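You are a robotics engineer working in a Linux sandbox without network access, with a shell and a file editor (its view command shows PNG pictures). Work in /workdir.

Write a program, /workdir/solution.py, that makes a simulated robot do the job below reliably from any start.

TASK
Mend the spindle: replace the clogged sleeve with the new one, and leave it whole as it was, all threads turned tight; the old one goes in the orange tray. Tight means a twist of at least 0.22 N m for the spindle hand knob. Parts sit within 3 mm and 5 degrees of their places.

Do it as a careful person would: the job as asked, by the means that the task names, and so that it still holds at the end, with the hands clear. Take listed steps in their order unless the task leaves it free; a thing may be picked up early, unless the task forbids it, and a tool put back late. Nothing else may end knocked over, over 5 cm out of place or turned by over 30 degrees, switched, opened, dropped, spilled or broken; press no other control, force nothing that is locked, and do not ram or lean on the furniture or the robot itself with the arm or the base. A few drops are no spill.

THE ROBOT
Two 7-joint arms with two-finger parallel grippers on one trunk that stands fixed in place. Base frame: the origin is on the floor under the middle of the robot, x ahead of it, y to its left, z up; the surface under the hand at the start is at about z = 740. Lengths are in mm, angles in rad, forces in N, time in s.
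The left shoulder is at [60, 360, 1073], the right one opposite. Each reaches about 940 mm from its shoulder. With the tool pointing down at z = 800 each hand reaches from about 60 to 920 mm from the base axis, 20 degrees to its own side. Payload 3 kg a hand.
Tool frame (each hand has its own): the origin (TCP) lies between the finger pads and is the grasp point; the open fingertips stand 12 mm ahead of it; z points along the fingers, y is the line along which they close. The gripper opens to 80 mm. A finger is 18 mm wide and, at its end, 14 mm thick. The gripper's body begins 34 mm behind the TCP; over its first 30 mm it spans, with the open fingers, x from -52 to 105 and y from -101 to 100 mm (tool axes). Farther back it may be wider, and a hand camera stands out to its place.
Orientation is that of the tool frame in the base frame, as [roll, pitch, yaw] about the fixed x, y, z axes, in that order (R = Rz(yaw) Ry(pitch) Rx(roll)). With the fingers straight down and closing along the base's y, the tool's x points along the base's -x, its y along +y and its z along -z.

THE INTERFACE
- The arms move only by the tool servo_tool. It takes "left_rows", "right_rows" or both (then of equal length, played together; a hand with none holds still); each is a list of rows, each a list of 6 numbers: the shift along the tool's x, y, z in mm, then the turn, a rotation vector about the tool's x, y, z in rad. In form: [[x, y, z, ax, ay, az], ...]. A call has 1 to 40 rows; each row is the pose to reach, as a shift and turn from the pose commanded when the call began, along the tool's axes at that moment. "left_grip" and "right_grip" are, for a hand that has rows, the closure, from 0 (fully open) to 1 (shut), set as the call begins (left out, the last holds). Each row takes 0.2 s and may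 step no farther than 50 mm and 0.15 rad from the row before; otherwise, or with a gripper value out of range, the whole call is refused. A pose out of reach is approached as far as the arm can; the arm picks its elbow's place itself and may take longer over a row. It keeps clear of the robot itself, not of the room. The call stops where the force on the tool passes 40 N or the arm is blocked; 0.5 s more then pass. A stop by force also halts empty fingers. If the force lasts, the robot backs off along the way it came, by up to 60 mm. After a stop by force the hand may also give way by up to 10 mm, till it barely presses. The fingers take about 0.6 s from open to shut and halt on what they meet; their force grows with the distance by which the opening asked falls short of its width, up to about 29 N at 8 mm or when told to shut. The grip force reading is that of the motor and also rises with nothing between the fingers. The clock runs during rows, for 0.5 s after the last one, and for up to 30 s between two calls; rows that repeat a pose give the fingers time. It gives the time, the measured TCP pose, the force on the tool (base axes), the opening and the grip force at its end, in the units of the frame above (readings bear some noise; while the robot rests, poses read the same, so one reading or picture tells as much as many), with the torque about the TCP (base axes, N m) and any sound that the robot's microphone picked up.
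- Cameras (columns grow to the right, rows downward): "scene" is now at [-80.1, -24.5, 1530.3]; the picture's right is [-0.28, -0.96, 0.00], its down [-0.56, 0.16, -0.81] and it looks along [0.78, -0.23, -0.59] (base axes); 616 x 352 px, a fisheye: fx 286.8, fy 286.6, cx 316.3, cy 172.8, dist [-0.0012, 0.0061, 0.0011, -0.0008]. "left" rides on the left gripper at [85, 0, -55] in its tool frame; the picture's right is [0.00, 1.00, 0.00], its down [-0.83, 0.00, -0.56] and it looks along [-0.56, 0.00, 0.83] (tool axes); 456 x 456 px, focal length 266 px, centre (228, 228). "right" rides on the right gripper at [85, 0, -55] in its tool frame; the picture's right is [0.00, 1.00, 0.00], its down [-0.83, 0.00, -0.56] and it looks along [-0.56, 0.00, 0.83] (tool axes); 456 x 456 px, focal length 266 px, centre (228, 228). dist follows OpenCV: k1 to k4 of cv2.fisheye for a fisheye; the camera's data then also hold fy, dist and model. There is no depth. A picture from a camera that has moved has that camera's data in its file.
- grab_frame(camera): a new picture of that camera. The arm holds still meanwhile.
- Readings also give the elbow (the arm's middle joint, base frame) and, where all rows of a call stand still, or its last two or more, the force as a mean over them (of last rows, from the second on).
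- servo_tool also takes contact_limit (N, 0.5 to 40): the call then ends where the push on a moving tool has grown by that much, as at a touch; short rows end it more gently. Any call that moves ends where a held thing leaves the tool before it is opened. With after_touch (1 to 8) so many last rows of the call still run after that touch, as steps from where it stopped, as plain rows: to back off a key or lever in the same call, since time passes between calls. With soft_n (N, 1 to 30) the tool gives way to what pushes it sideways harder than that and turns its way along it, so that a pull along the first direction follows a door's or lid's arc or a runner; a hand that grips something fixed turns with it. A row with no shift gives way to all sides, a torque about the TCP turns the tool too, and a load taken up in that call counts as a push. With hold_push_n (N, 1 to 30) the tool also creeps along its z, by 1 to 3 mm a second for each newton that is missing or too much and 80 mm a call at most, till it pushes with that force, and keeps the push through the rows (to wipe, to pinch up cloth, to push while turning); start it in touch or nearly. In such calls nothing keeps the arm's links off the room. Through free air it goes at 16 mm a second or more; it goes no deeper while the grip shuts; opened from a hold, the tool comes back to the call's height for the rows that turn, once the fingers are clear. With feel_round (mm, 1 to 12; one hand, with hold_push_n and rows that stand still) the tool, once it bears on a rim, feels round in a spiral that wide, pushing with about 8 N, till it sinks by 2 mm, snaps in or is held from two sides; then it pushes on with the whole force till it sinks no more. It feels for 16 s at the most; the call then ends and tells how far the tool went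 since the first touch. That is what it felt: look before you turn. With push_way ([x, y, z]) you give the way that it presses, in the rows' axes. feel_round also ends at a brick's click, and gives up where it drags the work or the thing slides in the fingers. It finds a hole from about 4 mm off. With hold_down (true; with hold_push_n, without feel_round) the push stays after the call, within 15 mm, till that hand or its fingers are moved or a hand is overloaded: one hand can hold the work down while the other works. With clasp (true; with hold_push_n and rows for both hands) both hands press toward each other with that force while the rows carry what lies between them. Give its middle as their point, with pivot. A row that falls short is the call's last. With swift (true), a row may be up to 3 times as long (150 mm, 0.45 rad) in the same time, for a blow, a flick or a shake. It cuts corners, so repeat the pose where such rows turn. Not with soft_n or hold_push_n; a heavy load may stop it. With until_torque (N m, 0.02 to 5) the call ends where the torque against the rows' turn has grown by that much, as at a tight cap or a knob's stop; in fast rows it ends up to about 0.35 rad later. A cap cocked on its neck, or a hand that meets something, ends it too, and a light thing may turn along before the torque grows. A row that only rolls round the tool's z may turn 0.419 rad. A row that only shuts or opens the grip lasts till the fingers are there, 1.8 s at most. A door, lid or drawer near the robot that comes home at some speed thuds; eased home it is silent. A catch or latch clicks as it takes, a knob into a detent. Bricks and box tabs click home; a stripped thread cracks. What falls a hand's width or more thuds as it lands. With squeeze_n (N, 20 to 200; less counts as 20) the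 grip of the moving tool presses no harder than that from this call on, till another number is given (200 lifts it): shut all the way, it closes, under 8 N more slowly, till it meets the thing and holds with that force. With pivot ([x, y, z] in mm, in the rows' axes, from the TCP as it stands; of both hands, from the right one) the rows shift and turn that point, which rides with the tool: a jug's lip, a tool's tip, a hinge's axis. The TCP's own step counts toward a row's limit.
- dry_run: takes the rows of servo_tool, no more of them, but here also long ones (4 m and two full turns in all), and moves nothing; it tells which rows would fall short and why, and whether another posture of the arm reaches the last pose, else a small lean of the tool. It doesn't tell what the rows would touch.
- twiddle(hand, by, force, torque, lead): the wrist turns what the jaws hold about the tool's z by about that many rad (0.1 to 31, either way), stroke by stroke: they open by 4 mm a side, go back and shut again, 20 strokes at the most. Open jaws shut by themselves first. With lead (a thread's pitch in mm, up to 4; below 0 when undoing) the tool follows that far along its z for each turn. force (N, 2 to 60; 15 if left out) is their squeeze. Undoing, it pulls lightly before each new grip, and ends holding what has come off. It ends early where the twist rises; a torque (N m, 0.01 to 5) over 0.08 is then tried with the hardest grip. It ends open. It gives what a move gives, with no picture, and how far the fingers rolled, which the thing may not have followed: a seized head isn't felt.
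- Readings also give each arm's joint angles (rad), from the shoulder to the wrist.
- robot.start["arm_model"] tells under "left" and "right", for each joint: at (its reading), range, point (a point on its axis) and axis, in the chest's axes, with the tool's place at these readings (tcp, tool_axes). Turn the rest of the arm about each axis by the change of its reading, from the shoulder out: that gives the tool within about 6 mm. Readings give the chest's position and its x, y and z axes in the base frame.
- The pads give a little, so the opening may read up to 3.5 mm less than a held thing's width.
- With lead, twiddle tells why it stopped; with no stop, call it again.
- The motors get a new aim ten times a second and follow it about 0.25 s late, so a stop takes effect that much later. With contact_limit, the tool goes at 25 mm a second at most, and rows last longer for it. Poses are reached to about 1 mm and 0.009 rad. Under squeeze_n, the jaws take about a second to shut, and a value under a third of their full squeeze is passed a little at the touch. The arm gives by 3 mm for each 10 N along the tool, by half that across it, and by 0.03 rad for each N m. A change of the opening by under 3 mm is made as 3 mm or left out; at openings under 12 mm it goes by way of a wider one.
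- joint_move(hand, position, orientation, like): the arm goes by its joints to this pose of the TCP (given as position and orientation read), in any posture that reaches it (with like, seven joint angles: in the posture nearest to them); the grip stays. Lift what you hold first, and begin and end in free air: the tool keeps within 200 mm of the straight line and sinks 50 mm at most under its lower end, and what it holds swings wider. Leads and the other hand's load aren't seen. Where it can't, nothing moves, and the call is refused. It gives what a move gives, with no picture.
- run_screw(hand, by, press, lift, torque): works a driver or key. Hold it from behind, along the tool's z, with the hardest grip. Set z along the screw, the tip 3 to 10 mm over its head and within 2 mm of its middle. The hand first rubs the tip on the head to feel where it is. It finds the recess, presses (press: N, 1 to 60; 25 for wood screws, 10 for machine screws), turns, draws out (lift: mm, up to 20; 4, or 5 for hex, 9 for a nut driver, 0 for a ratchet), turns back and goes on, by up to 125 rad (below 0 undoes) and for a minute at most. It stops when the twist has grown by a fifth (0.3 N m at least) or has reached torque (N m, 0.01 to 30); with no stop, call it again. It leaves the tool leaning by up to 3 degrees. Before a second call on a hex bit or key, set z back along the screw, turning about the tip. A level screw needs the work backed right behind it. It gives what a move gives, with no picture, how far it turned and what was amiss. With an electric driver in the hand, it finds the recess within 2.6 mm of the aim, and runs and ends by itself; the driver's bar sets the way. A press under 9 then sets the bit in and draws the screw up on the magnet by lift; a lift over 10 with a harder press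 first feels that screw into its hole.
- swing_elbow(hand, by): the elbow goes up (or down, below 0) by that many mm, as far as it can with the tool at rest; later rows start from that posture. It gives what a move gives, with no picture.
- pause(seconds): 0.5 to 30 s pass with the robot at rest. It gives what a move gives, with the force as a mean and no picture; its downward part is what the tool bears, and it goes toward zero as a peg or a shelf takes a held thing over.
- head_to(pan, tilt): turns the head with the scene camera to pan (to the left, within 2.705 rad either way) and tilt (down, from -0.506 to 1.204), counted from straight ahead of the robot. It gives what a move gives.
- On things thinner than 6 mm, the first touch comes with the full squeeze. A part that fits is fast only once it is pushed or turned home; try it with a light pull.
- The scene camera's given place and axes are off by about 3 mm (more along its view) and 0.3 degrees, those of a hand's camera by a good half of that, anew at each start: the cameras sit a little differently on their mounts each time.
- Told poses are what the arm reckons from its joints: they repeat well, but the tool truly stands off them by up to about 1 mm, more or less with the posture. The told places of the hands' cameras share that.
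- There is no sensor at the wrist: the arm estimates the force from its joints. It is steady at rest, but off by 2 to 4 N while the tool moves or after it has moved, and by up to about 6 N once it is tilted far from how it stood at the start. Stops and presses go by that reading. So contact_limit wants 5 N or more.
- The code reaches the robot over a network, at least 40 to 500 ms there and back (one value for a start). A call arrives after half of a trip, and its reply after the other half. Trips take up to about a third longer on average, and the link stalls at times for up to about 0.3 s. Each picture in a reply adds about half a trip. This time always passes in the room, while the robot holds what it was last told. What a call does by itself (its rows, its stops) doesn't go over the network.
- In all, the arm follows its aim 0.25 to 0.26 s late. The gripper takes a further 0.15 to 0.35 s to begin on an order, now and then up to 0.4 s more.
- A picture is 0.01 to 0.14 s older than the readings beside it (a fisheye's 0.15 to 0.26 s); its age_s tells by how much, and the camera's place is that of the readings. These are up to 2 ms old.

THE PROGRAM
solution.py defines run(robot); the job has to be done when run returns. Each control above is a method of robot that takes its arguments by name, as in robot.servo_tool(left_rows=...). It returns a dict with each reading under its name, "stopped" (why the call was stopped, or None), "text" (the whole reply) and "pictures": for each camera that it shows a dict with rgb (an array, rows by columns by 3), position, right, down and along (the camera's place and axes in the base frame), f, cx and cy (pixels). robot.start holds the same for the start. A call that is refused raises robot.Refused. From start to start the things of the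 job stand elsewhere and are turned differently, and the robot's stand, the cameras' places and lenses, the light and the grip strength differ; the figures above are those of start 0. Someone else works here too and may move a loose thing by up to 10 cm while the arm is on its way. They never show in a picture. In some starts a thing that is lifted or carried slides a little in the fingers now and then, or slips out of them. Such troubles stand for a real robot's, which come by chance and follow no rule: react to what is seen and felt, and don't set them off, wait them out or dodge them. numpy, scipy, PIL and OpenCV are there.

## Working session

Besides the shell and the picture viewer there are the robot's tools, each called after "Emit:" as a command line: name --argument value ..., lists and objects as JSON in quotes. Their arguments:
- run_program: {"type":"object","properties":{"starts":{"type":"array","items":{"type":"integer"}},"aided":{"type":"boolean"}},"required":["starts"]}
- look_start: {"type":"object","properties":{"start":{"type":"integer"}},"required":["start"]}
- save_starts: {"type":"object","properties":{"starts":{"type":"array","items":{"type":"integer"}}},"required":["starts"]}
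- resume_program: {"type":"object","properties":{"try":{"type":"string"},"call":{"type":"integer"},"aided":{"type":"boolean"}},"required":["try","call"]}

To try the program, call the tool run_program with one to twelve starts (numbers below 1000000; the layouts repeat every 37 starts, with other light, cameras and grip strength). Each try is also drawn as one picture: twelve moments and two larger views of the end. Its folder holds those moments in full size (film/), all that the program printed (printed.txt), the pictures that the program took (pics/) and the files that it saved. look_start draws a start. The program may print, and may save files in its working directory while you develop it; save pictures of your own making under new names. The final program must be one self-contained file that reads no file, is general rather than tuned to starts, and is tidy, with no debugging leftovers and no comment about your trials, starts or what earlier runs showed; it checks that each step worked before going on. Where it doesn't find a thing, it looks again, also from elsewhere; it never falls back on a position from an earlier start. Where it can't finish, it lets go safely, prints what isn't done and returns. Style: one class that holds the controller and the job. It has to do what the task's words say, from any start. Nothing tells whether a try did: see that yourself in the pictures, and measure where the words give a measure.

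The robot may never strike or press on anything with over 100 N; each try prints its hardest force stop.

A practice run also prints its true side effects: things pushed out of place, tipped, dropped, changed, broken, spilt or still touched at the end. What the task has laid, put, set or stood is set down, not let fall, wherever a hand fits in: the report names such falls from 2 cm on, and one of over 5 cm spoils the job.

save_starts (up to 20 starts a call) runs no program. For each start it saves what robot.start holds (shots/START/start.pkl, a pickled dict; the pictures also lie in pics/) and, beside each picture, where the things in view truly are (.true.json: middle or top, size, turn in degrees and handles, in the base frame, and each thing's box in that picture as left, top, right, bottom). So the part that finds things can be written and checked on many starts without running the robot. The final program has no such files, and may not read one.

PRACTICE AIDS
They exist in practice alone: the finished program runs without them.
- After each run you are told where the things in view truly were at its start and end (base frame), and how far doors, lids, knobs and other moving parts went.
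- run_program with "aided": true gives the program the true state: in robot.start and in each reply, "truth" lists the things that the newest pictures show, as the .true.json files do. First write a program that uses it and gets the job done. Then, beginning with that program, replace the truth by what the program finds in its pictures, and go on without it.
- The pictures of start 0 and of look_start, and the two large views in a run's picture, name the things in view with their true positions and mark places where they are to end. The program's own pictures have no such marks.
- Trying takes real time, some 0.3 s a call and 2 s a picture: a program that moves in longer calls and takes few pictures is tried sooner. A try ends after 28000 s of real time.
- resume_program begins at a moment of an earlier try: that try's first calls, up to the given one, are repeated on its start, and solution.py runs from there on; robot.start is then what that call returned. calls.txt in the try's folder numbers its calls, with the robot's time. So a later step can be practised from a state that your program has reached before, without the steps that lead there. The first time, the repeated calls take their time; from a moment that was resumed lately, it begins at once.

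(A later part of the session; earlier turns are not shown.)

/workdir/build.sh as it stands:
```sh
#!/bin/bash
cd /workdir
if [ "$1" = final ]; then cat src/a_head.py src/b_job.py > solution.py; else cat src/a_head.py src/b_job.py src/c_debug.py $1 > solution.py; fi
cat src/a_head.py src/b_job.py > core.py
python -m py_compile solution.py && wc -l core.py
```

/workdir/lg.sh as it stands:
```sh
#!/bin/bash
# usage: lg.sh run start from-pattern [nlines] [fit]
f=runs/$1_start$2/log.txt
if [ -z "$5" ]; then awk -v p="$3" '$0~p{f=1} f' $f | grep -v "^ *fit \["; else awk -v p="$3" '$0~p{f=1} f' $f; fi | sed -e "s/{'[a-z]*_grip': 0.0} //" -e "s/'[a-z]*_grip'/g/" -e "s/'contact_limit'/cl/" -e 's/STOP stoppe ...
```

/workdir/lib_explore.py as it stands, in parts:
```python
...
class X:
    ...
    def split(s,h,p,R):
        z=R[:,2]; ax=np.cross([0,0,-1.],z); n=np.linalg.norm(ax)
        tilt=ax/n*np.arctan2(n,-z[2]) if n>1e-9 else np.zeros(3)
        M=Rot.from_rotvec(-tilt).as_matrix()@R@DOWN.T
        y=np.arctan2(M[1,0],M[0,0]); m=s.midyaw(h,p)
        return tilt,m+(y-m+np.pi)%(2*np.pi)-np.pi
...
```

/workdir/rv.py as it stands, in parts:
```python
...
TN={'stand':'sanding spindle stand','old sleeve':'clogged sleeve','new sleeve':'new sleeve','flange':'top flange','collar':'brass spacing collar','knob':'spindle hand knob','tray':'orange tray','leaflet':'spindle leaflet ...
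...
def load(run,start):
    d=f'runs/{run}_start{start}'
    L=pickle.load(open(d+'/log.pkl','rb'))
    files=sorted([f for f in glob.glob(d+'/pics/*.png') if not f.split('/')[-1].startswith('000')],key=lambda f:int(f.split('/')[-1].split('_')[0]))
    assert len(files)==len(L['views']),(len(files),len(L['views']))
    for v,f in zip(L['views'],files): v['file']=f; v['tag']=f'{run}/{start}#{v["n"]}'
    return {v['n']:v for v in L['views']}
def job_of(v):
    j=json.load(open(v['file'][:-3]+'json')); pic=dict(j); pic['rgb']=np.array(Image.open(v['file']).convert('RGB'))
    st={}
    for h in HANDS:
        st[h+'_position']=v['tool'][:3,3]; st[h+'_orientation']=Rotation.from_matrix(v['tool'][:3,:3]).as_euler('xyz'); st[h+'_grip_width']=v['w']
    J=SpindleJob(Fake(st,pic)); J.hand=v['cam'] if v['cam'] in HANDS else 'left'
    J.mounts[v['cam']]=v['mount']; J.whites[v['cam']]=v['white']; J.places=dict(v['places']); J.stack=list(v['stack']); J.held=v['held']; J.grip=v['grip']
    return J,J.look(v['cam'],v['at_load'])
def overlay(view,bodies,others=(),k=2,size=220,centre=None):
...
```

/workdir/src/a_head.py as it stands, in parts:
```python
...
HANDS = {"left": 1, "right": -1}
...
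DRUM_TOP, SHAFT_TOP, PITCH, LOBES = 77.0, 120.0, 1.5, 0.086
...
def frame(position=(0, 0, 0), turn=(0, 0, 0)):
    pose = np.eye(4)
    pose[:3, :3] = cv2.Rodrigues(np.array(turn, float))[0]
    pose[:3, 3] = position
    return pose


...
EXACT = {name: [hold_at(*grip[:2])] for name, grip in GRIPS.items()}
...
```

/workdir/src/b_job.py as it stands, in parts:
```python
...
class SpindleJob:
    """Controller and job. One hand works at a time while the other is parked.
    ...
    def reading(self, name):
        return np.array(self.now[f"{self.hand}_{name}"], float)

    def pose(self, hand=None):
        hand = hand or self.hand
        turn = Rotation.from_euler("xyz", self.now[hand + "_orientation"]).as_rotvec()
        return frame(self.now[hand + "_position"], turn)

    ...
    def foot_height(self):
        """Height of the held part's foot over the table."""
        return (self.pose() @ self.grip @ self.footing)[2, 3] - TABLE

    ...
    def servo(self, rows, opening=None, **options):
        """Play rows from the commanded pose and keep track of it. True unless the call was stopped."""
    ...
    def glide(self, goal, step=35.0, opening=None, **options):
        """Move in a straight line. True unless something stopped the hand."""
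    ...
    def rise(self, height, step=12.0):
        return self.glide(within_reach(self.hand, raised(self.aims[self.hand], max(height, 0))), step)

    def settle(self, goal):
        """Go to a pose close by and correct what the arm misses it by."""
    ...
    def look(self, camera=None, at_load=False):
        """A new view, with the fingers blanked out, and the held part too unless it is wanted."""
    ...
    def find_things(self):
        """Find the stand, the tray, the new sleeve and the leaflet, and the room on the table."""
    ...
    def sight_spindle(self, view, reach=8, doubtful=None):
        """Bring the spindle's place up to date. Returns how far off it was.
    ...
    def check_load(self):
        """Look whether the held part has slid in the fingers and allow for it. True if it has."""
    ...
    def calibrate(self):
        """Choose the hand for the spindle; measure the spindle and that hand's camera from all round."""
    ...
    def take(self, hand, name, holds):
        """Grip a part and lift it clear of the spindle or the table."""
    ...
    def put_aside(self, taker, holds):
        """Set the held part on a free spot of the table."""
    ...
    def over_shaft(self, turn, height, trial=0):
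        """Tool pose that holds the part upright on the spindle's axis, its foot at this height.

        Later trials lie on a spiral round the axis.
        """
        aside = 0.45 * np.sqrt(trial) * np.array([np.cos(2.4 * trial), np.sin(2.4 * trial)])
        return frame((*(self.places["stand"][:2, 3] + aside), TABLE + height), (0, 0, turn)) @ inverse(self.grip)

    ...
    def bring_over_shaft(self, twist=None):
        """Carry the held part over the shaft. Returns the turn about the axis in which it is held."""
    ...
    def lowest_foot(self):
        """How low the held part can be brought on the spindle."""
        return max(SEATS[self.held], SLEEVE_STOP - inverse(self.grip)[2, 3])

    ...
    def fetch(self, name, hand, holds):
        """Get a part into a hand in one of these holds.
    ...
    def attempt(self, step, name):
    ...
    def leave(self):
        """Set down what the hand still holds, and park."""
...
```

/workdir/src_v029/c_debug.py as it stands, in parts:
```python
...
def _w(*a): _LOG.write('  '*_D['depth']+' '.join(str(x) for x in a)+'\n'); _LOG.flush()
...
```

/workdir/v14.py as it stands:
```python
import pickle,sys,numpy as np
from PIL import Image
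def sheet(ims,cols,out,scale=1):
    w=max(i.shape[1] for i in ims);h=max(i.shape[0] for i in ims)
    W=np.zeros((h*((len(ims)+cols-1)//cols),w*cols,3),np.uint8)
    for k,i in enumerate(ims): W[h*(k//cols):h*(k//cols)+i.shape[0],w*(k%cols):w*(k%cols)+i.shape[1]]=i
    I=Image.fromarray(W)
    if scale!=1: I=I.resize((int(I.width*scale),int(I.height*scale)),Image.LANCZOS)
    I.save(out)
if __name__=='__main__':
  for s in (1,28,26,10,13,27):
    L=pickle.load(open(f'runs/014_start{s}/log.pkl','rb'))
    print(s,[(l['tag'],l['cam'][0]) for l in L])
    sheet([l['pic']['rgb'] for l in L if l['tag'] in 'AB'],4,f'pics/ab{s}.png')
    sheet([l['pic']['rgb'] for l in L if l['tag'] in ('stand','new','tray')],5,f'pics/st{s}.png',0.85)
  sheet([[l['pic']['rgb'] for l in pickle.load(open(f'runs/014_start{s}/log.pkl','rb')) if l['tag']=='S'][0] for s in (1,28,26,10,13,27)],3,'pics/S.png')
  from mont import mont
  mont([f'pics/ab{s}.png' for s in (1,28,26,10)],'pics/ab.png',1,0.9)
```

Emit:
run_program --starts '[146,139,149,142,137]' --aided true

```text
start 146: the program ran to its end; ended at 755 s after 553 calls; force stops 0; side effects: none; picture: runs/030_start146/film.png
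truly, at the start (base frame, mm): sanding spindle stand middle [693.0, 62.0, 800.0], turned 151.0 degrees; new sleeve middle [646.0, -187.0, 778.0], turned 160.0 degrees; top flange middle [693.0, 62.0, 827.0], turned 151.0 degrees; brass spacing collar middle [693.0, 62.0, 842.0], turned 151.0 degrees; spindle hand knob middle [693.0, 62.0, 863.0], turned 151.0 degrees; clogged sleeve middle [693.0, 62.0, 791.0], turned 151.0 degrees; scrap tray top [765.0, 326.0, 744.0], turned 77.0 degrees; spindle leaflet middle [432.0, 180.0, 873.0], turned 92.0 degrees; sleeve board middle [696.0, -185.0, 745.0], turned 86.0 degrees; blue cloth middle [377.0, 508.0, 759.0], its own corners [[423.0, 461.0, 741.0], [466.0, 532.0, 759.0], [284.0, 551.0, 741.0], [287.0, 407.0, 741.0]], 27% lying open; orange tray middle [765.0, 326.0, 757.0], turned 77.0 degrees
truly, at the end (base frame, mm): sanding spindle stand middle [693.0, 62.0, 800.0], turned 151.0 degrees; new sleeve middle [693.0, 63.0, 791.0], turned -32.0 degrees; top flange middle [693.0, 63.0, 827.0], turned 166.0 degrees; spindle hand knob middle [693.0, 62.0, 863.0], turned -35.0 degrees; clogged sleeve middle [770.0, 330.0, 771.0], turned 173.0 degrees; scrap tray top [765.0, 326.0, 744.0], turned 77.0 degrees; blue cloth middle [377.0, 508.0, 759.0], its own corners [[423.0, 461.0, 741.0], [466.0, 532.0, 759.0], [284.0, 551.0, 741.0], [287.0, 407.0, 741.0]], 27% lying open
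Trouble: the new sleeve left the fingers.
Trouble: the collar does not go on.
The new sleeve is on, the knob is tight and the old sleeve is in the tray.
cpu 31

start 139: the program ran to its end; ended at 1067 s after 636 calls; force stops 0; side effects: none; picture: runs/030_start139/film.png
truly, at the start (base frame, mm): sanding spindle stand middle [791.0, 30.0, 800.0], turned 103.0 degrees; new sleeve middle [680.0, -148.0, 775.0], turned -169.0 degrees; top flange middle [791.0, 30.0, 827.0], turned 103.0 degrees; brass spacing collar middle [791.0, 30.0, 842.0], turned 103.0 degrees; spindle hand knob middle [791.0, 30.0, 863.0], turned 103.0 degrees; clogged sleeve middle [791.0, 30.0, 791.0], turned 103.0 degrees; scrap tray top [762.0, 410.0, 744.0], turned 79.0 degrees; spindle leaflet middle [538.0, 172.0, 873.0], turned 94.0 degrees; sleeve board middle [748.0, -133.0, 745.0], turned 93.0 degrees; orange tray middle [762.0, 410.0, 757.0], turned 79.0 degrees; blue cloth middle [427.0, 558.0, 759.0], its own corners [[473.0, 511.0, 741.0], [516.0, 582.0, 759.0], [334.0, 601.0, 741.0], [337.0, 457.0, 741.0]], 27% lying open
truly, at the end (base frame, mm): sanding spindle stand middle [791.0, 30.0, 800.0], turned 101.0 degrees; new sleeve middle [791.0, 29.0, 791.0], turned 73.0 degrees; top flange middle [791.0, 30.0, 827.0], turned 75.0 degrees; spindle hand knob middle [791.0, 30.0, 863.0], turned -94.0 degrees; clogged sleeve middle [770.0, 410.0, 771.0], turned -74.0 degrees; blue cloth middle [427.0, 558.0, 759.0], its own corners [[473.0, 511.0, 741.0], [516.0, 582.0, 759.0], [334.0, 601.0, 741.0], [337.0, 457.0, 741.0]], 27% lying open
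Trouble: the new sleeve left the fingers.
Trouble: the new sleeve left the fingers.
Trouble: the new sleeve is not where it was.
Trouble: the new sleeve left the fingers.
The new sleeve is on, the knob is tight and the old sleeve is in the tray.
cpu 43

start 149: the program ran to its end; ended at 701 s after 427 calls; force stops 0; side effects: none; picture: runs/030_start149/film.png
truly, at the start (base frame, mm): sanding spindle stand middle [801.0, -53.0, 800.0], turned 87.0 degrees; new sleeve middle [680.0, -293.0, 775.0], turned 20.0 degrees; top flange middle [801.0, -53.0, 827.0], turned 87.0 degrees; brass spacing collar middle [801.0, -53.0, 842.0], turned 87.0 degrees; spindle hand knob middle [801.0, -53.0, 863.0], turned 87.0 degrees; clogged sleeve middle [801.0, -53.0, 791.0], turned 87.0 degrees; scrap tray top [817.0, 285.0, 744.0], turned 80.0 degrees; spindle leaflet middle [540.0, 26.0, 873.0], turned 91.0 degrees; orange tray middle [817.0, 285.0, 757.0], turned 80.0 degrees; sleeve board middle [748.0, -268.0, 745.0], turned 94.0 degrees; blue cloth middle [427.0, 408.0, 759.0], its own corners [[473.0, 361.0, 741.0], [516.0, 432.0, 759.0], [334.0, 451.0, 741.0], [337.0, 307.0, 741.0]], 27% lying open
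truly, at the end (base frame, mm): sanding spindle stand middle [801.0, -53.0, 800.0], turned 88.0 degrees; new sleeve middle [801.0, -53.0, 791.0], turned -67.0 degrees; top flange middle [801.0, -53.0, 827.0], turned 92.0 degrees; spindle hand knob middle [801.0, -53.0, 863.0], turned -139.0 degrees; clogged sleeve middle [825.0, 290.0, 771.0], turned -15.0 degrees; scrap tray top [817.0, 285.0, 744.0], turned 80.0 degrees; blue cloth middle [427.0, 408.0, 759.0], its own corners [[473.0, 361.0, 741.0], [516.0, 432.0, 759.0], [334.0, 451.0, 741.0], [337.0, 307.0, 741.0]], 27% lying open
The new sleeve is on, the knob is tight and the old sleeve is in the tray.
cpu 24

start 142: the program ran to its end; ended at 662 s after 430 calls; force stops 0; side effects: none; picture: runs/030_start142/film.png
truly, at the start (base frame, mm): sanding spindle stand middle [757.0, 71.0, 800.0], turned 64.0 degrees; new sleeve middle [723.0, -262.0, 778.0], turned 87.0 degrees; top flange middle [757.0, 71.0, 827.0], turned 64.0 degrees; brass spacing collar middle [757.0, 71.0, 842.0], turned 64.0 degrees; spindle hand knob middle [757.0, 71.0, 863.0], turned 64.0 degrees; clogged sleeve middle [757.0, 71.0, 791.0], turned 64.0 degrees; scrap tray top [796.0, 282.0, 744.0], turned 121.0 degrees; spindle leaflet middle [507.0, -2.0, 873.0], turned 85.0 degrees; blue cloth middle [427.0, 408.0, 759.0], its own corners [[473.0, 361.0, 741.0], [516.0, 432.0, 759.0], [334.0, 451.0, 741.0], [337.0, 307.0, 741.0]], 27% lying open; sleeve board middle [723.0, -262.0, 745.0], turned 87.0 degrees; orange tray middle [796.0, 282.0, 757.0], turned 121.0 degrees
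truly, at the end (base frame, mm): sanding spindle stand middle [757.0, 71.0, 800.0], turned 64.0 degrees; new sleeve middle [757.0, 71.0, 791.0], turned 101.0 degrees; top flange middle [757.0, 71.0, 827.0], turned 10.0 degrees; spindle hand knob middle [757.0, 71.0, 863.0], turned -89.0 degrees; clogged sleeve middle [800.0, 285.0, 771.0], turned -153.0 degrees; scrap tray top [796.0, 282.0, 744.0], turned 121.0 degrees; blue cloth middle [427.0, 408.0, 759.0], its own corners [[473.0, 361.0, 741.0], [516.0, 432.0, 759.0], [334.0, 451.0, 741.0], [337.0, 307.0, 741.0]], 27% lying open
Trouble: the knob left the fingers.
The new sleeve is on, the knob is tight and the old sleeve is in the tray.
cpu 26

start 137: the program ran to its end; ended at 766 s after 427 calls; force stops 0; side effects: none; picture: runs/030_start137/film.png
truly, at the start (base frame, mm): sanding spindle stand middle [812.0, 119.0, 800.0], turned 136.0 degrees; new sleeve middle [729.0, -174.0, 773.0], turned 77.0 degrees; top flange middle [812.0, 119.0, 827.0], turned 136.0 degrees; brass spacing collar middle [812.0, 119.0, 842.0], turned 136.0 degrees; spindle hand knob middle [812.0, 119.0, 863.0], turned 136.0 degrees; clogged sleeve middle [812.0, 119.0, 791.0], turned 136.0 degrees; scrap tray top [820.0, 364.0, 744.0], turned 91.0 degrees; spindle leaflet middle [515.0, 105.0, 873.0], turned 95.0 degrees; sleeve board middle [791.0, -233.0, 745.0], turned 96.0 degrees; blue cloth middle [477.0, 458.0, 759.0], its own corners [[523.0, 411.0, 741.0], [566.0, 482.0, 759.0], [384.0, 501.0, 741.0], [387.0, 357.0, 741.0]], 27% lying open
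truly, at the end (base frame, mm): sanding spindle stand middle [812.0, 118.0, 800.0], turned 136.0 degrees; new sleeve middle [812.0, 118.0, 791.0], turned 168.0 degrees; top flange middle [811.0, 118.0, 827.0], turned 149.0 degrees; spindle hand knob middle [812.0, 118.0, 863.0], turned -25.0 degrees; clogged sleeve middle [820.0, 360.0, 771.0], turned -90.0 degrees; scrap tray top [820.0, 364.0, 744.0], turned 91.0 degrees; blue cloth middle [477.0, 458.0, 759.0], its own corners [[523.0, 411.0, 741.0], [566.0, 482.0, 759.0], [384.0, 501.0, 741.0], [387.0, 357.0, 741.0]], 27% lying open
The new sleeve is on, the knob is tight and the old sleeve is in the tray.
cpu 28
```

```bash
cd /workdir && W=230 ./lg.sh 030 146 "> mount collar" 100 | grep -v -E "^(<|>) " | head -90; grep -c "out of reach" runs/030_start*/log.txt
```

```text
#291 t418 l 1r [692.3, 60.7, 909.7] tw 0.10 F [0.5, -0.8, 2.1] Tz -0.13 w 80.1 0.0  
#292 t420 l 4r [729.0, 180.9, 910.0] tw -0.52 F [0.8, -0.8, 1.8] Tz -0.18 w 80.1 0.0  
#293 t421 l 3r [730.0, 180.8, 808.9] tw -0.52 F [1.1, -1.1, 2.3] Tz -0.02 w 80.1 0.2  
#294 look left  stand e[ 0.1 -0.9  0. ] tilt0 yaw151.0;
#295 t422 l 3r {g: 0.4375} [730.1, 180.9, 779.1] tw -0.52 F [1.0, -2.3, 1.6] Tz -0.03 w 45.0 0.0  
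#296 t424 l 6r {cl: 9} [729.6, 181.6, 753.6] tw -0.52 F [0.8, -0.8, 1.8] Tz -0.05 w 45.0 0.0  
#297 t425 l 1r  [729.5, 181.6, 753.6] tw -0.52 F [0.7, -0.6, 2.0] Tz -0.04 w 45.0 0.2  
#298 t426 l 1r  [729.9, 180.7, 753.8] tw -0.52 F [0.5, -1.9, 2.2] Tz 0.06 w 45.0 0.1  
#299 t428 l 1r {'squeeze_n': 200, g: 1.0} [730.5, 180.4, 754.2] tw -0.52 F [0.9, -0.7, 0.8] Tz -0.01 w 21.3 34.7  
#300 look left  stand e[ 0.1 -0.9  0. ] tilt0 yaw151.0; collar e[ 0.5 -1.1 -0.6] tilt0 yaw120.0;
#301 t430 l 6r  [730.4, 180.9, 779.4] tw -0.52 F [0.4, -1.4, 0.8] Tz -0.22 w 21.3 34.9  
#302 look left  stand e[ 0.1 -0.9  0. ] tilt0 yaw151.0; collar e[ 0.6 -3.1 -0.4] tilt0 yaw120.0;
#303 t432 l 6r  [730.3, 180.2, 923.9] tw -0.52 F [0.4, -0.1, 0.7] Tz -0.13 w 21.3 34.3  
#304 t433 l 5r  [692.9, 62.1, 923.9] tw -0.09 F [0.8, -0.9, 1.0] Tz -0.16 w 21.3 34.0  
#305 t434 l 2r  [692.7, 61.5, 899.1] tw -0.08 F [0.2, -1.0, 1.9] Tz -0.03 w 21.3 33.4  
#306 look left  stand e[ 0.1 -0.9  0. ] tilt0 yaw151.0; collar e[ 0.2 -2.4 -0.7] tilt0 yaw135.0;
#307 look left  stand e[ 0.1 -0.9  0. ] tilt0 yaw151.0; collar e[ 0.2 -2.4 -0.7] tilt0 yaw135.0;
#308 t436 l 2r  [693.0, 61.3, 879.4] tw -0.08 F [0.8, -0.9, 2.4] Tz 0.0 w 21.3 33.7  
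#309 t436 l 1r  [693.0, 61.4, 879.4] tw -0.08 F [0.6, -1.0, 2.4] Tz 0.01 w 21.3 34.0  
#310 look left  stand e[ 0.3 -1.1  0. ] tilt0 yaw151.0; new sleeve e[ 0.2 -1.8  0.9] tilt0 yaw-31.0; collar e[ 0.5 -2.5 -0.4] tilt0 yaw135.0;
#311 look left  stand e[ 0.3 -1.1  0. ] tilt0 yaw151.0; new sleeve e[ 0.2 -1.8  0.9] tilt0 yaw-31.0; collar e[ 0.5 -2.5 -0.4] tilt0 yaw135.0;
#312 t438 l 1r  [693.0, 61.4, 879.4] tw -0.08 F [0.8, -0.9, 2.1] Tz 0.01 w 21.3 33.2  
#313 t438 l 1r  [693.0, 62.7, 879.2] tw -0.09 F [0.5, -0.5, 1.2] Tz -0.05 w 21.3 33.9  
#314 t439 l 1r  [692.0, 61.5, 879.3] tw -0.09 F [1.1, -1.3, 1.5] Tz -0.05 w 21.3 34.4  
#315 t440 l 1r  [693.2, 62.5, 879.0] tw -0.08 F [-0.2, -1.4, 1.6] Tz -0.2 w 21.3 34.2  
#316 t441 l 1r  [693.1, 61.5, 879.1] tw -0.08 F [-0.3, -0.5, 1.9] Tz -0.18 w 21.3 34.0  
#317 t444 l 16r {cl: 6.0} [693.0, 61.5, 859.4] tw -0.08 F [0.5, -1.4, 2.0] Tz 0.03 w 21.3 34.2 STOP13 touch
#318 t445 l pause {'seconds': 0.8} [692.5, 61.3, 859.5] tw -0.08 F [3.0, -2.2, 2.2] Tz -0.03 w 21.3 34.0  
#319 look left  stand e[ 0.2 -1.   0. ] tilt0 yaw151.0; collar e[-0.  -2.7 -1.3] tilt0 yaw135.0;
#320 t446 l 1r  [692.6, 61.2, 860.9] tw -0.09 F [5.2, -3.9, 0.8] Tz -0.23 w 21.3 34.0  
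#321 t448 l 8r {cl: 6.333333333333333} [692.5, 61.1, 859.5] tw -0.09 F [1.6, -3.5, 2.5] Tz -0.32 w 21.3 34.0 STOP5 touch
#322 t449 l pause {'seconds': 0.8} [692.5, 61.1, 859.5] tw -0.09 F [4.9, -4.3, 1.9] Tz -0.32 w 21.3 33.9  
#323 t450 l 1r  [692.6, 61.4, 860.6] tw -0.08 F [6.8, -7.2, -0.8] Tz -0.2 w 21.3 34.3  
#324 t452 l 8r {cl: 6.666666666666667} [692.6, 61.2, 859.4] tw -0.08 F [1.7, -4.1, 1.7] Tz -0.15 w 21.3 33.8 STOP5 touch
#325 t453 l pause {'seconds': 0.8} [692.5, 61.2, 859.4] tw -0.08 F [5.1, -5.5, 1.6] Tz -0.11 w 21.3 33.6  
#326 t454 l 1r  [692.9, 61.3, 860.8] tw -0.08 F [3.8, -7.5, -0.3] Tz -0.16 w 21.3 33.8  
#327 t455 l 8r {cl: 7.0} [692.9, 61.4, 859.2] tw -0.09 F [2.5, -4.6, 0.9] Tz -0.09 w 21.3 34.4 STOP5 touch
#328 t457 l pause {'seconds': 0.8} [692.9, 61.4, 859.2] tw -0.09 F [3.4, -6.7, 0.6] Tz -0.1 w 21.3 33.9  
#329 t457 l 1r  [692.4, 61.7, 860.2] tw -0.08 F [6.2, -8.8, -1.5] Tz -0.12 w 21.3 34.1  
#330 t459 l 7r {cl: 7.333333333333333} [692.5, 61.4, 859.1] tw -0.08 F [0.8, -2.3, 1.2] Tz -0.17 w 21.3 34.3 STOP5 touch
#331 t460 l pause {'seconds': 0.8} [692.5, 61.3, 859.1] tw -0.08 F [0.2, -1.5, 1.2] Tz -0.17 w 21.3 34.2  
#332 t461 l 1r  [693.6, 61.2, 861.5] tw -0.08 F [0.6, -1.4, -0.1] Tz -0.14 w 21.3 33.7  
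#333 t462 l 7r {cl: 7.666666666666667} [693.5, 61.5, 859.4] tw -0.08 F [0.2, -2.1, 0.8] Tz -0.08 w 21.3 34.2 STOP4 touch
#334 t464 l pause {'seconds': 0.8} [693.5, 61.5, 859.4] tw -0.08 F [0.2, -2.0, 1.1] Tz -0.08 w 21.3 34.0  
#335 t465 l 1r  [692.4, 61.2, 861.5] tw -0.09 F [2.6, -6.1, -0.2] Tz -0.21 w 21.3 34.0  
#336 t466 l 8r {cl: 8.0} [693.1, 61.5, 859.2] tw -0.09 F [1.5, -3.6, 1.0] Tz -0.19 w 21.3 33.9 STOP5 touch
#337 t468 l pause {'seconds': 0.8} [693.1, 61.5, 859.2] tw -0.09 F [2.1, -5.5, 1.0] Tz -0.2 w 21.3 34.1  
#338 look left  stand e[ 0.2 -1.   0. ] tilt0 yaw151.0; collar e[ 0.6 -2.5 -1.6] tilt0 yaw134.0;
#339 t469 l 1r  [692.7, 61.3, 860.8] tw -0.08 F [4.0, -4.9, -1.0] Tz -0.08 w 21.3 34.0  
#340 t470 l 7r {cl: 8.333333333333334} [692.9, 61.6, 859.5] tw -0.08 F [2.2, -3.0, 0.8] Tz -0.21 w 21.3 33.7 STOP5 touch
#341 t472 l pause {'seconds': 0.8} [692.8, 61.5, 859.5] tw -0.08 F [4.2, -4.0, 0.9] Tz -0.21 w 21.3 34.0  
#342 t472 l 1r  [693.0, 61.5, 860.2] tw -0.08 F [2.7, -4.6, -0.5] Tz -0.3 w 21.3 34.0  
#343 t474 l 8r {cl: 8.666666666666666} [692.9, 61.4, 859.1] tw -0.08 F [1.9, -2.8, 1.8] Tz -0.31 w 21.3 34.0 STOP5 touch
#344 t476 l pause {'seconds': 0.8} [692.9, 61.4, 859.1] tw -0.08 F [2.6, -5.1, 1.5] Tz -0.17 w 21.3 33.7  
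#345 t476 l 1r  [692.7, 61.4, 860.0] tw -0.08 F [6.6, -8.5, -1.8] Tz -0.18 w 21.3 33.8  
#346 t478 l 7r {cl: 9.0} [692.7, 61.7, 859.0] tw -0.08 F [1.1, -1.8, 1.8] Tz -0.15 w 21.3 34.3 STOP5 touch
#347 t479 l pause {'seconds': 0.8} [692.6, 61.6, 859.0] tw -0.08 F [0.8, -1.2, 1.3] Tz -0.15 w 21.3 34.2  
#348 t480 l 1r  [693.5, 60.5, 860.8] tw -0.08 F [0.5, -0.8, 1.4] Tz -0.08 w 21.3 34.1  
#349 t482 l 7r {cl: 9.333333333333334} [693.6, 60.5, 859.1] tw -0.08 F [2.5, -0.9, 0.9] Tz -0.03 w 21.3 33.7 STOP5 touch
#350 t483 l pause {'seconds': 0.8} [693.6, 60.5, 859.1] tw -0.08 F [2.6, -0.9, 0.7] Tz -0.02 w 21.3 34.1  
#351 t484 l 2r  [692.9, 61.6, 861.2] tw -0.09 F [1.9, -5.8, 0.3] Tz -0.18 w 21.3 34.1  
#352 t486 l 7r {cl: 9.666666666666666} [693.0, 61.5, 858.9] tw -0.09 F [1.6, -4.3, 1.5] Tz -0.15 w 21.3 33.8 STOP5 touch
#353 t487 l pause {'seconds': 0.8} [693.0, 61.5, 858.9] tw -0.08 F [2.6, -6.7, 0.3] Tz -0.12 w 21.3 33.2  
#354 t488 l 1r  [692.6, 61.4, 860.2] tw -0.08 F [6.2, -7.3, -1.7] Tz -0.06 w 21.3 34.2  
#355 t489 l 7r {cl: 10.0} [692.4, 61.5, 859.1] tw -0.08 F [4.4, -4.5, 0.3] Tz -0.04 w 21.3 34.0 STOP5 touch
#356 t491 l pause {'seconds': 0.8} [692.4, 61.5, 859.2] tw -0.08 F [5.3, -6.7, 0.2] Tz -0.03 w 21.3 34.2  
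#357 look left  stand e[ 0.2 -1.   0. ] tilt0 yaw151.0; collar e[-0.1 -2.5 -1.6] tilt0 yaw135.0;
#358 t492 l 1r  [693.0, 61.5, 860.7] tw -0.08 F [2.4, -5.6, 0.6] Tz -0.1 w 21.3 33.9  
#359 t493 l 7r {cl: 10.333333333333332} [693.0, 61.5, 859.2] tw -0.08 F [0.7, -3.7, 1.7] Tz -0.13 w 21.3 34.1 STOP5 touch
#360 t495 l pause {'seconds': 0.8} [692.9, 61.5, 859.2] tw -0.08 F [1.3, -5.5, 1.6] Tz -0.15 w 21.3 34.5  
#361 t496 l 1r  [692.5, 61.7, 859.7] tw -0.08 F [6.2, -8.8, -0.9] Tz -0.21 w 21.3 33.9  
#362 t497 l 7r {cl: 10.666666666666668} [693.0, 61.7, 858.9] tw -0.08 F [0.8, -1.1, 2.4] Tz -0.17 w 21.3 33.7 STOP6 touch
runs/030_start137/log.txt:0
runs/030_start139/log.txt:0
runs/030_start142/log.txt:0
runs/030_start146/log.txt:0
runs/030_start149/log.txt:1
```

```bash
cd /workdir && awk '/#299 /{f=1} /#321 /{f=0} f' runs/030_start146/log.txt | sed 's/^ *//' | grep -v -E "^#[0-9]* t" | cut -c1-170; cat > t35.py <<'E'
from rv import *
V=load('030',146); ims=[]
for n in (300,302,306,310,319):
    J,v=job_of(V[n]); T=V[n]['truth'][TN['collar']]
    ims.append(overlay(v,[('collar',V[n]['tool']@V[n]['grip'])],k=3,size=140))
    ims.append(cv2.resize((v['image'].clip(0,255)).astype(np.uint8)[170:310,158:298],None,fx=3,fy=3,interpolation=cv2.INTER_CUBIC))
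sheet(ims[0::2]+ims[1::2],5,'pics/o.png',0.8)
E
python t35.py
```

```text
> measure_grip collar True 
#300 look left  stand e[ 0.1 -0.9  0. ] tilt0 yaw151.0; collar e[ 0.5 -1.1 -0.6] tilt0 yaw120.0;
fit ['collar'] q 0.61 [ 0.2  -1.55  0.    0.    0.    0.  ] 
> slip_on 
> bring_over_shaft 
> check_load 
#302 look left  stand e[ 0.1 -0.9  0. ] tilt0 yaw151.0; collar e[ 0.6 -3.1 -0.4] tilt0 yaw120.0;
> sight_load view 
fit ['collar'] q 0.66 [-0.01 -0.34 -0.28 -0.    0.   -0.  ] 
fit ['collar'] q 0.23 [ 0.    0.02  0.34  0.   -0.   -0.  ] 
fit ['collar'] q 0.11 [-0.   -0.08 -0.77 -0.    0.   -0.  ] 
fit ['collar'] q 0.13 [-0.    0.01 -0.2  -0.    0.   -0.  ] 
fit ['collar'] q 0.74 [-0.78 -0.51  0.22 -0.    0.66  0.  ] 
< sight_load (0.80,T[-1.  -0.2 14.5][-0.  0. -1.])
< check_load False
> travel T[692.7  62.1 899.2][ 0.  0. -1.] 
> check_load 
#306 look left  stand e[ 0.1 -0.9  0. ] tilt0 yaw151.0; collar e[ 0.2 -2.4 -0.7] tilt0 yaw135.0;
> sight_load view 
fit ['collar'] q 0.73 [-0.01  0.1  -0.05 -0.    0.01  0.  ] 
< sight_load (0.87,T[-1.   0.3 14.2][-0.  0. -1.])
< check_load False
#307 look left  stand e[ 0.1 -0.9  0. ] tilt0 yaw151.0; collar e[ 0.2 -2.4 -0.7] tilt0 yaw135.0;
> sight_spindle view 14 
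fit ['stand', 'new sleeve', 'flange'] q 0.79 [ 0.05 -0.23  0.    0.    0.   -0.  ] 
< sight_spindle 0.23
> line_up 0.26 125.00 
> check_load 
#310 look left  stand e[ 0.3 -1.1  0. ] tilt0 yaw151.0; new sleeve e[ 0.2 -1.8  0.9] tilt0 yaw-31.0; collar e[ 0.5 -2.5 -0.4] tilt0 yaw135.0;
> sight_load view 
fit ['collar'] q 0.71 [-0.01 -0.04 -0.34 -0.    0.    0.  ] 
< sight_load (0.85,T[-1.   0.2 14.5][-0.  0. -1.])
< check_load False
#311 look left  stand e[ 0.3 -1.1  0. ] tilt0 yaw151.0; new sleeve e[ 0.2 -1.8  0.9] tilt0 yaw-31.0; collar e[ 0.5 -2.5 -0.4] tilt0 yaw135.0;
> sight_spindle view 
fit ['stand', 'new sleeve', 'flange'] q 0.78 [-0.03  0.12  0.    0.    0.   -0.  ] 
< sight_spindle 0.12
< bring_over_shaft 0.26
> check_load 
#319 look left  stand e[ 0.2 -1.   0. ] tilt0 yaw151.0; collar e[-0.  -2.7 -1.3] tilt0 yaw135.0;
> sight_load view 
fit ['collar'] q 0.70 [-0.01  0.05  0.12 -0.    0.    0.  ] 
< sight_load (0.84,T[-1.   0.2 14.1][-0.  0. -1.])
< check_load False
```

View /workdir/pics/o.png

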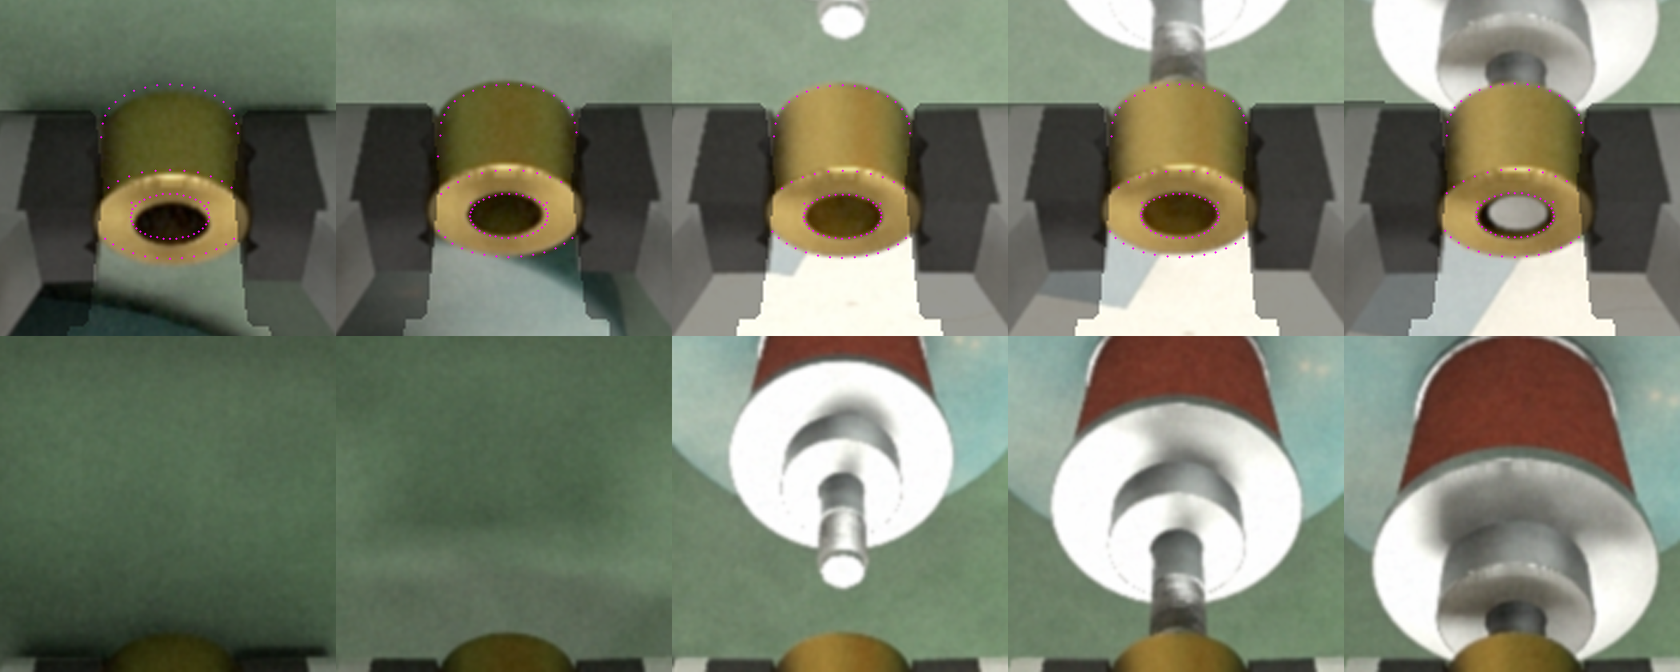

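```bash
cd /workdir && cat > t36.py <<'E'
import glob,re,numpy as np,collections
st=collections.defaultdict(list)
for f in sorted(glob.glob('runs/02[1-8]_start*/log.txt')+glob.glob('runs/03*_start*/log.txt')):
    name=None; on=False
    for l in open(f):
        s=l.strip()
        if s.startswith('> mount'): name=s[8:].strip()
        if s.startswith('< bring_over_shaft') and name: on=True; stops=[]
        if s.startswith('> fasten'): name=None
        if on and 'STOP' in s and 'contact_limit' in s:
            p=re.search(r'\} \[([^]]*)\]',s).group(1).split(','); stops.append(float(p[2]))
        if on and (s.startswith('> let_go') or s.startswith('! ')):
            on=False; seat={'new sleeve':820,'flange':836.8,'collar':848}[name]; hi=[round(z-seat) for z in stops if z>seat+2.5]
            st[name].append(len(hi))
            if len(hi)>2: print(f[5:18],name,hi,s[:40] if s[0]=='!' else '')
for k,v in st.items(): print(k,sorted(collections.Counter(v).items()))
E
python t36.py; W=200 ./lg.sh 030 146 "does not go on" 40
```

```text
023_start106/ flange [27, 26, 27] 
023_start111/ flange [27, 26, 27, 27, 27, 26, 26, 26, 26, 26, 26] 
023_start111/ collar [12, 7, 5] 
023_start113/ collar [12, 12, 12] 
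023_start117/ collar [25, 25, 26, 12] 
025_start103/ flange [26, 26, 26] 
025_start113/ collar [12, 12, 12] 
025_start2/lo collar [12, 12, 12, 12] 
026_start122/ flange [27, 26, 27, 26] 
026_start129/ flange [28, 28, 28, 28, 28, 27, 28, 28, 27, 28, 28, 27, 27, 28, 27, 27, 27, 27, 27, 27, 27, 27, 27] 
030_start139/ flange [27, 26, 28, 27, 27, 27, 27, 27, 27, 27, 23, 23] 
030_start139/ collar [11, 12, 11, 11, 11, 11, 11, 11, 11, 11, 11, 11, 11, 11, 11] 
030_start146/ collar [11, 12, 11, 11, 11, 11, 11, 12, 11, 11, 11, 11, 11, 11, 11, 11, 11, 11, 11, 11, 10, 11, 11, 10] ! slip_on RuntimeError('the collar does 
new sleeve [(0, 32), (1, 3), (2, 1)]
flange [(0, 23), (1, 6), (2, 1), (3, 2), (4, 1), (11, 1), (12, 1), (23, 1)]
collar [(0, 21), (1, 7), (2, 2), (3, 3), (4, 2), (15, 1), (24, 1)]
! slip_on RuntimeError('the collar does not go on')
! mount RuntimeError('the collar does not go on')
> recover collar 
> back_off 
> comes_free 
#392 t536 l 1r  [692.4, 61.2, 860.2] tw -0.08 F [4.0, -3.1, -0.4] Tz -0.02 w 21.3 33.9  
#393 t537 l 1r  [692.6, 61.4, 861.5] tw -0.08 F [2.5, -3.4, 0.4] Tz -0.04 w 21.3 34.1  
< comes_free True
#394 t539 l 5r  [692.0, 61.5, 900.2] tw -0.08 F [1.1, -1.5, 0.5] Tz -0.06 w 21.3 33.8  
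> find_spindle 
> view_spindle 220 0.80 
> travel T[693.2  61.  960. ][ 0.  0. -1.] 
#395 t540 l 3r  [691.9, 61.7, 959.5] tw -0.08 F [0.6, -0.8, 0.7] Tz -0.2 w 21.3 33.9  
#396 t542 l 7r  [692.8, 60.2, 959.6] tw 0.80 F [1.1, -1.0, 1.0] Tz -0.18 w 21.3 34.7  
#397 look left  stand e[ 0.2 -2.   0. ] tilt0 yaw151.0; collar e[ 0.8 -2.  -2.2] tilt0 yaw-175.0;
< view_spindle view
< sight_spindle 0.57
< find_spindle view
> put_aside left [6 holds] 
#398 look left  stand e[ 0.5 -1.5  0. ] tilt0 yaw151.0; collar e[ 0.8 -2.  -2.2] tilt0 yaw-175.0;
< sight_load (0.74,T[-1.   0.6 13.1][ 0.  0. -1.])
< check_load True
> best_spot left [6 holds] 
< best_spot T[630. 160. 740.][0. 0. 1.]
> travel T[629.4 161.  783.1][ 0.  0. -1.] 
#399 t546 l 9r  [628.3, 160.6, 960.3] tw -0.44 F [0.2, -1.1, 1.1] Tz -0.01 w 21.3 33.9  
#400 t548 l 8r  [628.0, 161.2, 783.7] tw -0.44 F [0.2, -1.5, 1.5] Tz -0.31 w 21.3 34.0  
#401 look left  stand e[ 0.5 -1.5  0. ] tilt0 yaw151.0; collar e[ 0.7 -2.8 -1. ] tilt0 yaw120.0;
> set_down T[630. 160. 740.][0. 0. 1.] 
#402 look left  stand e[ 0.5 -1.5  0. ] tilt0 yaw151.0; collar e[ 0.7 -2.8 -1. ] tilt0 yaw120.0;
< sight_load (0.75,T[-1.   0.2 13.4][ 0.  0. -1.])
< check_load False
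#403 t550 l 4r {cl: 8} [627.8, 161.6, 765.4] tw -0.44 F [0.6, -0.8, 2.1] Tz -0.05 w 21.3 33.9  
#404 t552 l 7r {cl: 6} [628.6, 161.4, 753.0] tw -0.44 F [1.3, -0.9, 5.7] Tz -0.05 w 21.3 34.0  
> let_go T[630. 160. 740.][0. 0. 1.] 
#405 t555 l 1r {g: 0.4375} [628.5, 161.4, 753.1] tw -0.44 F [0.1, -1.4, 3.2] Tz -0.16 w 45.2 0.0  
#406 t556 l 4r  [627.8, 160.7, 797.2] tw -0.44 F [0.9, -0.4, 1.1] Tz -0.03 w 45.2 0.0  
#407 look left  stand e[ 0.5 -1.5  0. ] tilt0 yaw151.0; collar e[ 2.  -3.   0.4] tilt0 yaw120.0;
< sight_part 2.59
< set_down True
```

```bash
cd /workdir && cat src/x3.py; cat src/x1.py; grep -n -E "> mount|< bring_over_shaft" -A1 runs/030_start137/log.txt | cut -c1-150
```

```text
def _run(robot):
    s=SpindleJob(robot); s.stack=['new sleeve','flange','collar']
    for s.hand in HANDS: s.leave()
    s.find_things(); s.places['new sleeve']=raised(s.places['stand'],24); s.calibrate()
    s.search_part('knob'); s.attempt(s.fasten,'knob'); s.travel(parking_pose(s.hand))

def _exp(self):
    for self.hand in HANDS:
        self.glide(raised(self.pose(), max(0, 1130 - self.pose()[2, 3])))
        self.glide(parking_pose(self.hand))
    self.find_things()
    name='new sleeve'
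    self.places[name] = raised(self.places[name], 11)
    self.search(name)
    pose=self.places[name]
    rating, hand = max((self.best_grip(other, name, pose, True)[0], other) for other in HANDS)
    self.use(hand)
    rating, grip, pose = self.best_grip(hand, name, pose, rating>0)
    tool=pose@inverse(grip)
    self.travel(frame(50*pose[:3,2])@tool,80)
    self.sight_part(name,self.look()); pose=self.places[name]; tool=pose@inverse(grip)
    self.glide(tool,8); self.settle(tool)
    def rep(tag):
        _w('XX',tag,'w',self.reading('grip_width'),'f',self.reading('finger_force'),'crack' if 'crack' in self.now['text'] else '')
    for asked in (51,50,49.5,49,48.5,48,47,46,45,'s20','s23','s26','s200'):
        self.jaws(60)
        if isinstance(asked,str): self.servo([np.zeros(6)],0,squeeze_n=int(asked[1:]))
        else: self.jaws(asked)
        rep(asked)
        self.glide(raised(tool,15),5); rep('up')
        self.look(); T={t['name']:t for t in self.now['truth']}['new sleeve']; _w('XX truth',T['centre'],T.get('tilt'))
        self.glide(tool,5)
SpindleJob.run=_exp
516:> mount new sleeve 
517-  > fetch new sleeve left [1 holds] 
--
660:    < bring_over_shaft -2.36
661-    #261 t475 l 10r {'contact_limit': 8} [811.6, 118.5, 881.5] tw 2.76 F [0.8, 1.6, 1.8] Tz 0.14 w 49.6 13.7  
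--
688:> mount flange 
689-  > fetch flange left [1 holds] 
--
765:    < bring_over_shaft 0.52
766-    #292 t528 l 24r {'contact_limit': 6.0} [811.8, 119.2, 836.5] tw 0.05 F [0.8, 0.5, 1.6] Tz 0.13 w 26.6 29.4  
--
778:> mount collar 
779-  > fetch collar left [1 holds] 
--
835:    < bring_over_shaft 0.26
836-    #317 t569 l 16r {'contact_limit': 6.0} [811.6, 119.4, 848.3] tw 0.13 F [1.1, 1.8, 3.7] Tz 0.14 w 20.8 28.7  
--
908:    < bring_over_shaft -0.02
909-    #345 t609 l 9r {'contact_limit': 6} [811.9, 118.3, 880.0] tw 2.65 F [0.9, 0.7, 1.8] Tz 0.15 w 36.8 29.4 STOP stopped in row 9 (left hand): the
```

```bash
cd /workdir && cat > src/x7.py <<'E'

def _run(robot):
    s=SpindleJob(robot)
    for s.hand in HANDS: s.leave()
    s.find_things(); s.calibrate(); s.attempt(s.remove,'knob')
    rng=np.random.default_rng(1)
    def test(name):
        if name in s.stack: s.take(s.main,name,EXACT[name])
        else: s.fetch(name,s.main,EXACT[name])
        for k in range(10):
            turn=s.bring_over_shaft(); a=rng.uniform(0,6.28); r=(1.5,2.0,2.5,1.2,3.0)[k//2]
            off=frame((r*np.cos(a),r*np.sin(a),0)); before=s.places['stand'][:2,3].copy(); t0=s.now['t']
            s.settle(off@s.over_shaft(turn,SHAFT_TOP+5))
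            s.glide(off@s.over_shaft(turn,s.lowest_foot()-0.8),2,contact_limit=6)
            hs=[s.foot_height()-s.lowest_foot()]; txt=''
            for i in range(3):
                if s.foot_height()<s.lowest_foot()+2: break
                s.servo([np.zeros(6)]*2,hold_push_n=(8,5)[k%2],feel_round=4)
                txt+=' || '+' '.join(l for l in s.now['text'].split('\n') if 'fe' in l and not l.startswith(('left','right')))[:200]
                s.aims[s.hand]=s.pose()
                hs.append(s.foot_height()-s.lowest_foot())
            F=s.reading('force'); t1=s.now['t']
            s.rise(SHAFT_TOP+25-s.foot_height(),5)
            slid=s.check_load(); mv=s.sight_spindle(s.look(),14)
            _w('XX',name,'r',r,'h',np.round(hs,1),'F',F,'t %.0f'%(t1-t0),'slid',slid,'moved %.1f'%mv,txt)
        s.put_aside(s.main,EXACT[name])
    for n in('collar','flange'): s.attempt(test,n)
E
./build.sh src/x7.py
```

```text
1713 core.py
```

Emit:
run_program --starts '[143,138]' --aided true

```text
start 143: the program ran to its end; ended at 716 s after 546 calls; force stops 0; side effects: none; picture: runs/031_start143/film.png
truly, at the start (base frame, mm): sanding spindle stand middle [755.0, 66.0, 800.0], turned 95.0 degrees; new sleeve middle [630.0, -267.0, 773.0], turned -10.0 degrees; top flange middle [755.0, 66.0, 827.0], turned 95.0 degrees; brass spacing collar middle [755.0, 66.0, 842.0], turned 95.0 degrees; spindle hand knob middle [755.0, 66.0, 863.0], turned 95.0 degrees; clogged sleeve middle [755.0, 66.0, 791.0], turned 95.0 degrees; scrap tray top [724.0, 348.0, 744.0], turned 96.0 degrees; sleeve board middle [693.0, -214.0, 745.0], turned 82.0 degrees; spindle leaflet middle [432.0, 56.0, 873.0], turned 79.0 degrees; orange tray middle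 [724.0, 348.0, 757.0], turned 96.0 degrees; blue cloth middle [377.0, 458.0, 759.0], its own corners [[423.0, 411.0, 741.0], [466.0, 482.0, 759.0], [284.0, 501.0, 741.0], [287.0, 357.0, 741.0]], 27% lying open
truly, at the end (base frame, mm): sanding spindle stand middle [755.0, 66.0, 800.0], turned 95.0 degrees; new sleeve middle [630.0, -267.0, 773.0], turned -10.0 degrees; top flange middle [730.0, 209.0, 747.0], turned 107.0 degrees; brass spacing collar middle [670.0, 160.0, 747.0], turned 116.0 degrees; spindle hand knob middle [650.0, -1.0, 753.0], turned -120.0 degrees; clogged sleeve middle [755.0, 66.0, 791.0], turned 95.0 degrees; scrap tray top [724.0, 348.0, 744.0], turned 96.0 degrees; orange tray middle [724.0, 348.0, 757.0], turned 96.0 degrees; spindle leaflet middle [432.0, 56.0, 873.0], turned 79.0 degrees; sleeve board middle [693.0, -214.0, 745.0], turned 82.0 degrees; blue cloth middle [377.0, 458.0, 759.0], its own corners [[423.0, 411.0, 741.0], [466.0, 482.0, 759.0], [284.0, 501.0, 741.0], [287.0, 357.0, 741.0]], 27% lying open
cpu 23

start 138: the program ran to its end; ended at 774 s after 554 calls; force stops 0; side effects: none; picture: runs/031_start138/film.png
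truly, at the start (base frame, mm): sanding spindle stand middle [605.0, -36.0, 800.0], turned -60.0 degrees; new sleeve middle [722.0, 319.0, 774.0], turned 155.0 degrees; top flange middle [605.0, -36.0, 827.0], turned -60.0 degrees; brass spacing collar middle [605.0, -36.0, 842.0], turned -60.0 degrees; spindle hand knob middle [605.0, -36.0, 863.0], turned -60.0 degrees; clogged sleeve middle [605.0, -36.0, 791.0], turned -60.0 degrees; scrap tray top [572.0, -270.0, 744.0], turned -88.0 degrees; sleeve board middle [650.0, 290.0, 745.0], turned -90.0 degrees; orange tray middle [572.0, -270.0, 757.0], turned -88.0 degrees; spindle leaflet middle [886.0, 94.0, 873.0], turned -91.0 degrees
truly, at the end (base frame, mm): sanding spindle stand middle [605.0, -36.0, 800.0], turned -60.0 degrees; new sleeve middle [722.0, 319.0, 774.0], turned 155.0 degrees; top flange middle [371.0, -70.0, 747.0], turned -114.0 degrees; brass spacing collar middle [530.0, 81.0, 747.0], turned 176.0 degrees; spindle hand knob middle [460.0, -70.0, 753.0], turned -60.0 degrees; clogged sleeve middle [605.0, -36.0, 791.0], turned -60.0 degrees; orange tray middle [572.0, -270.0, 757.0], turned -88.0 degrees
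cpu 23
```

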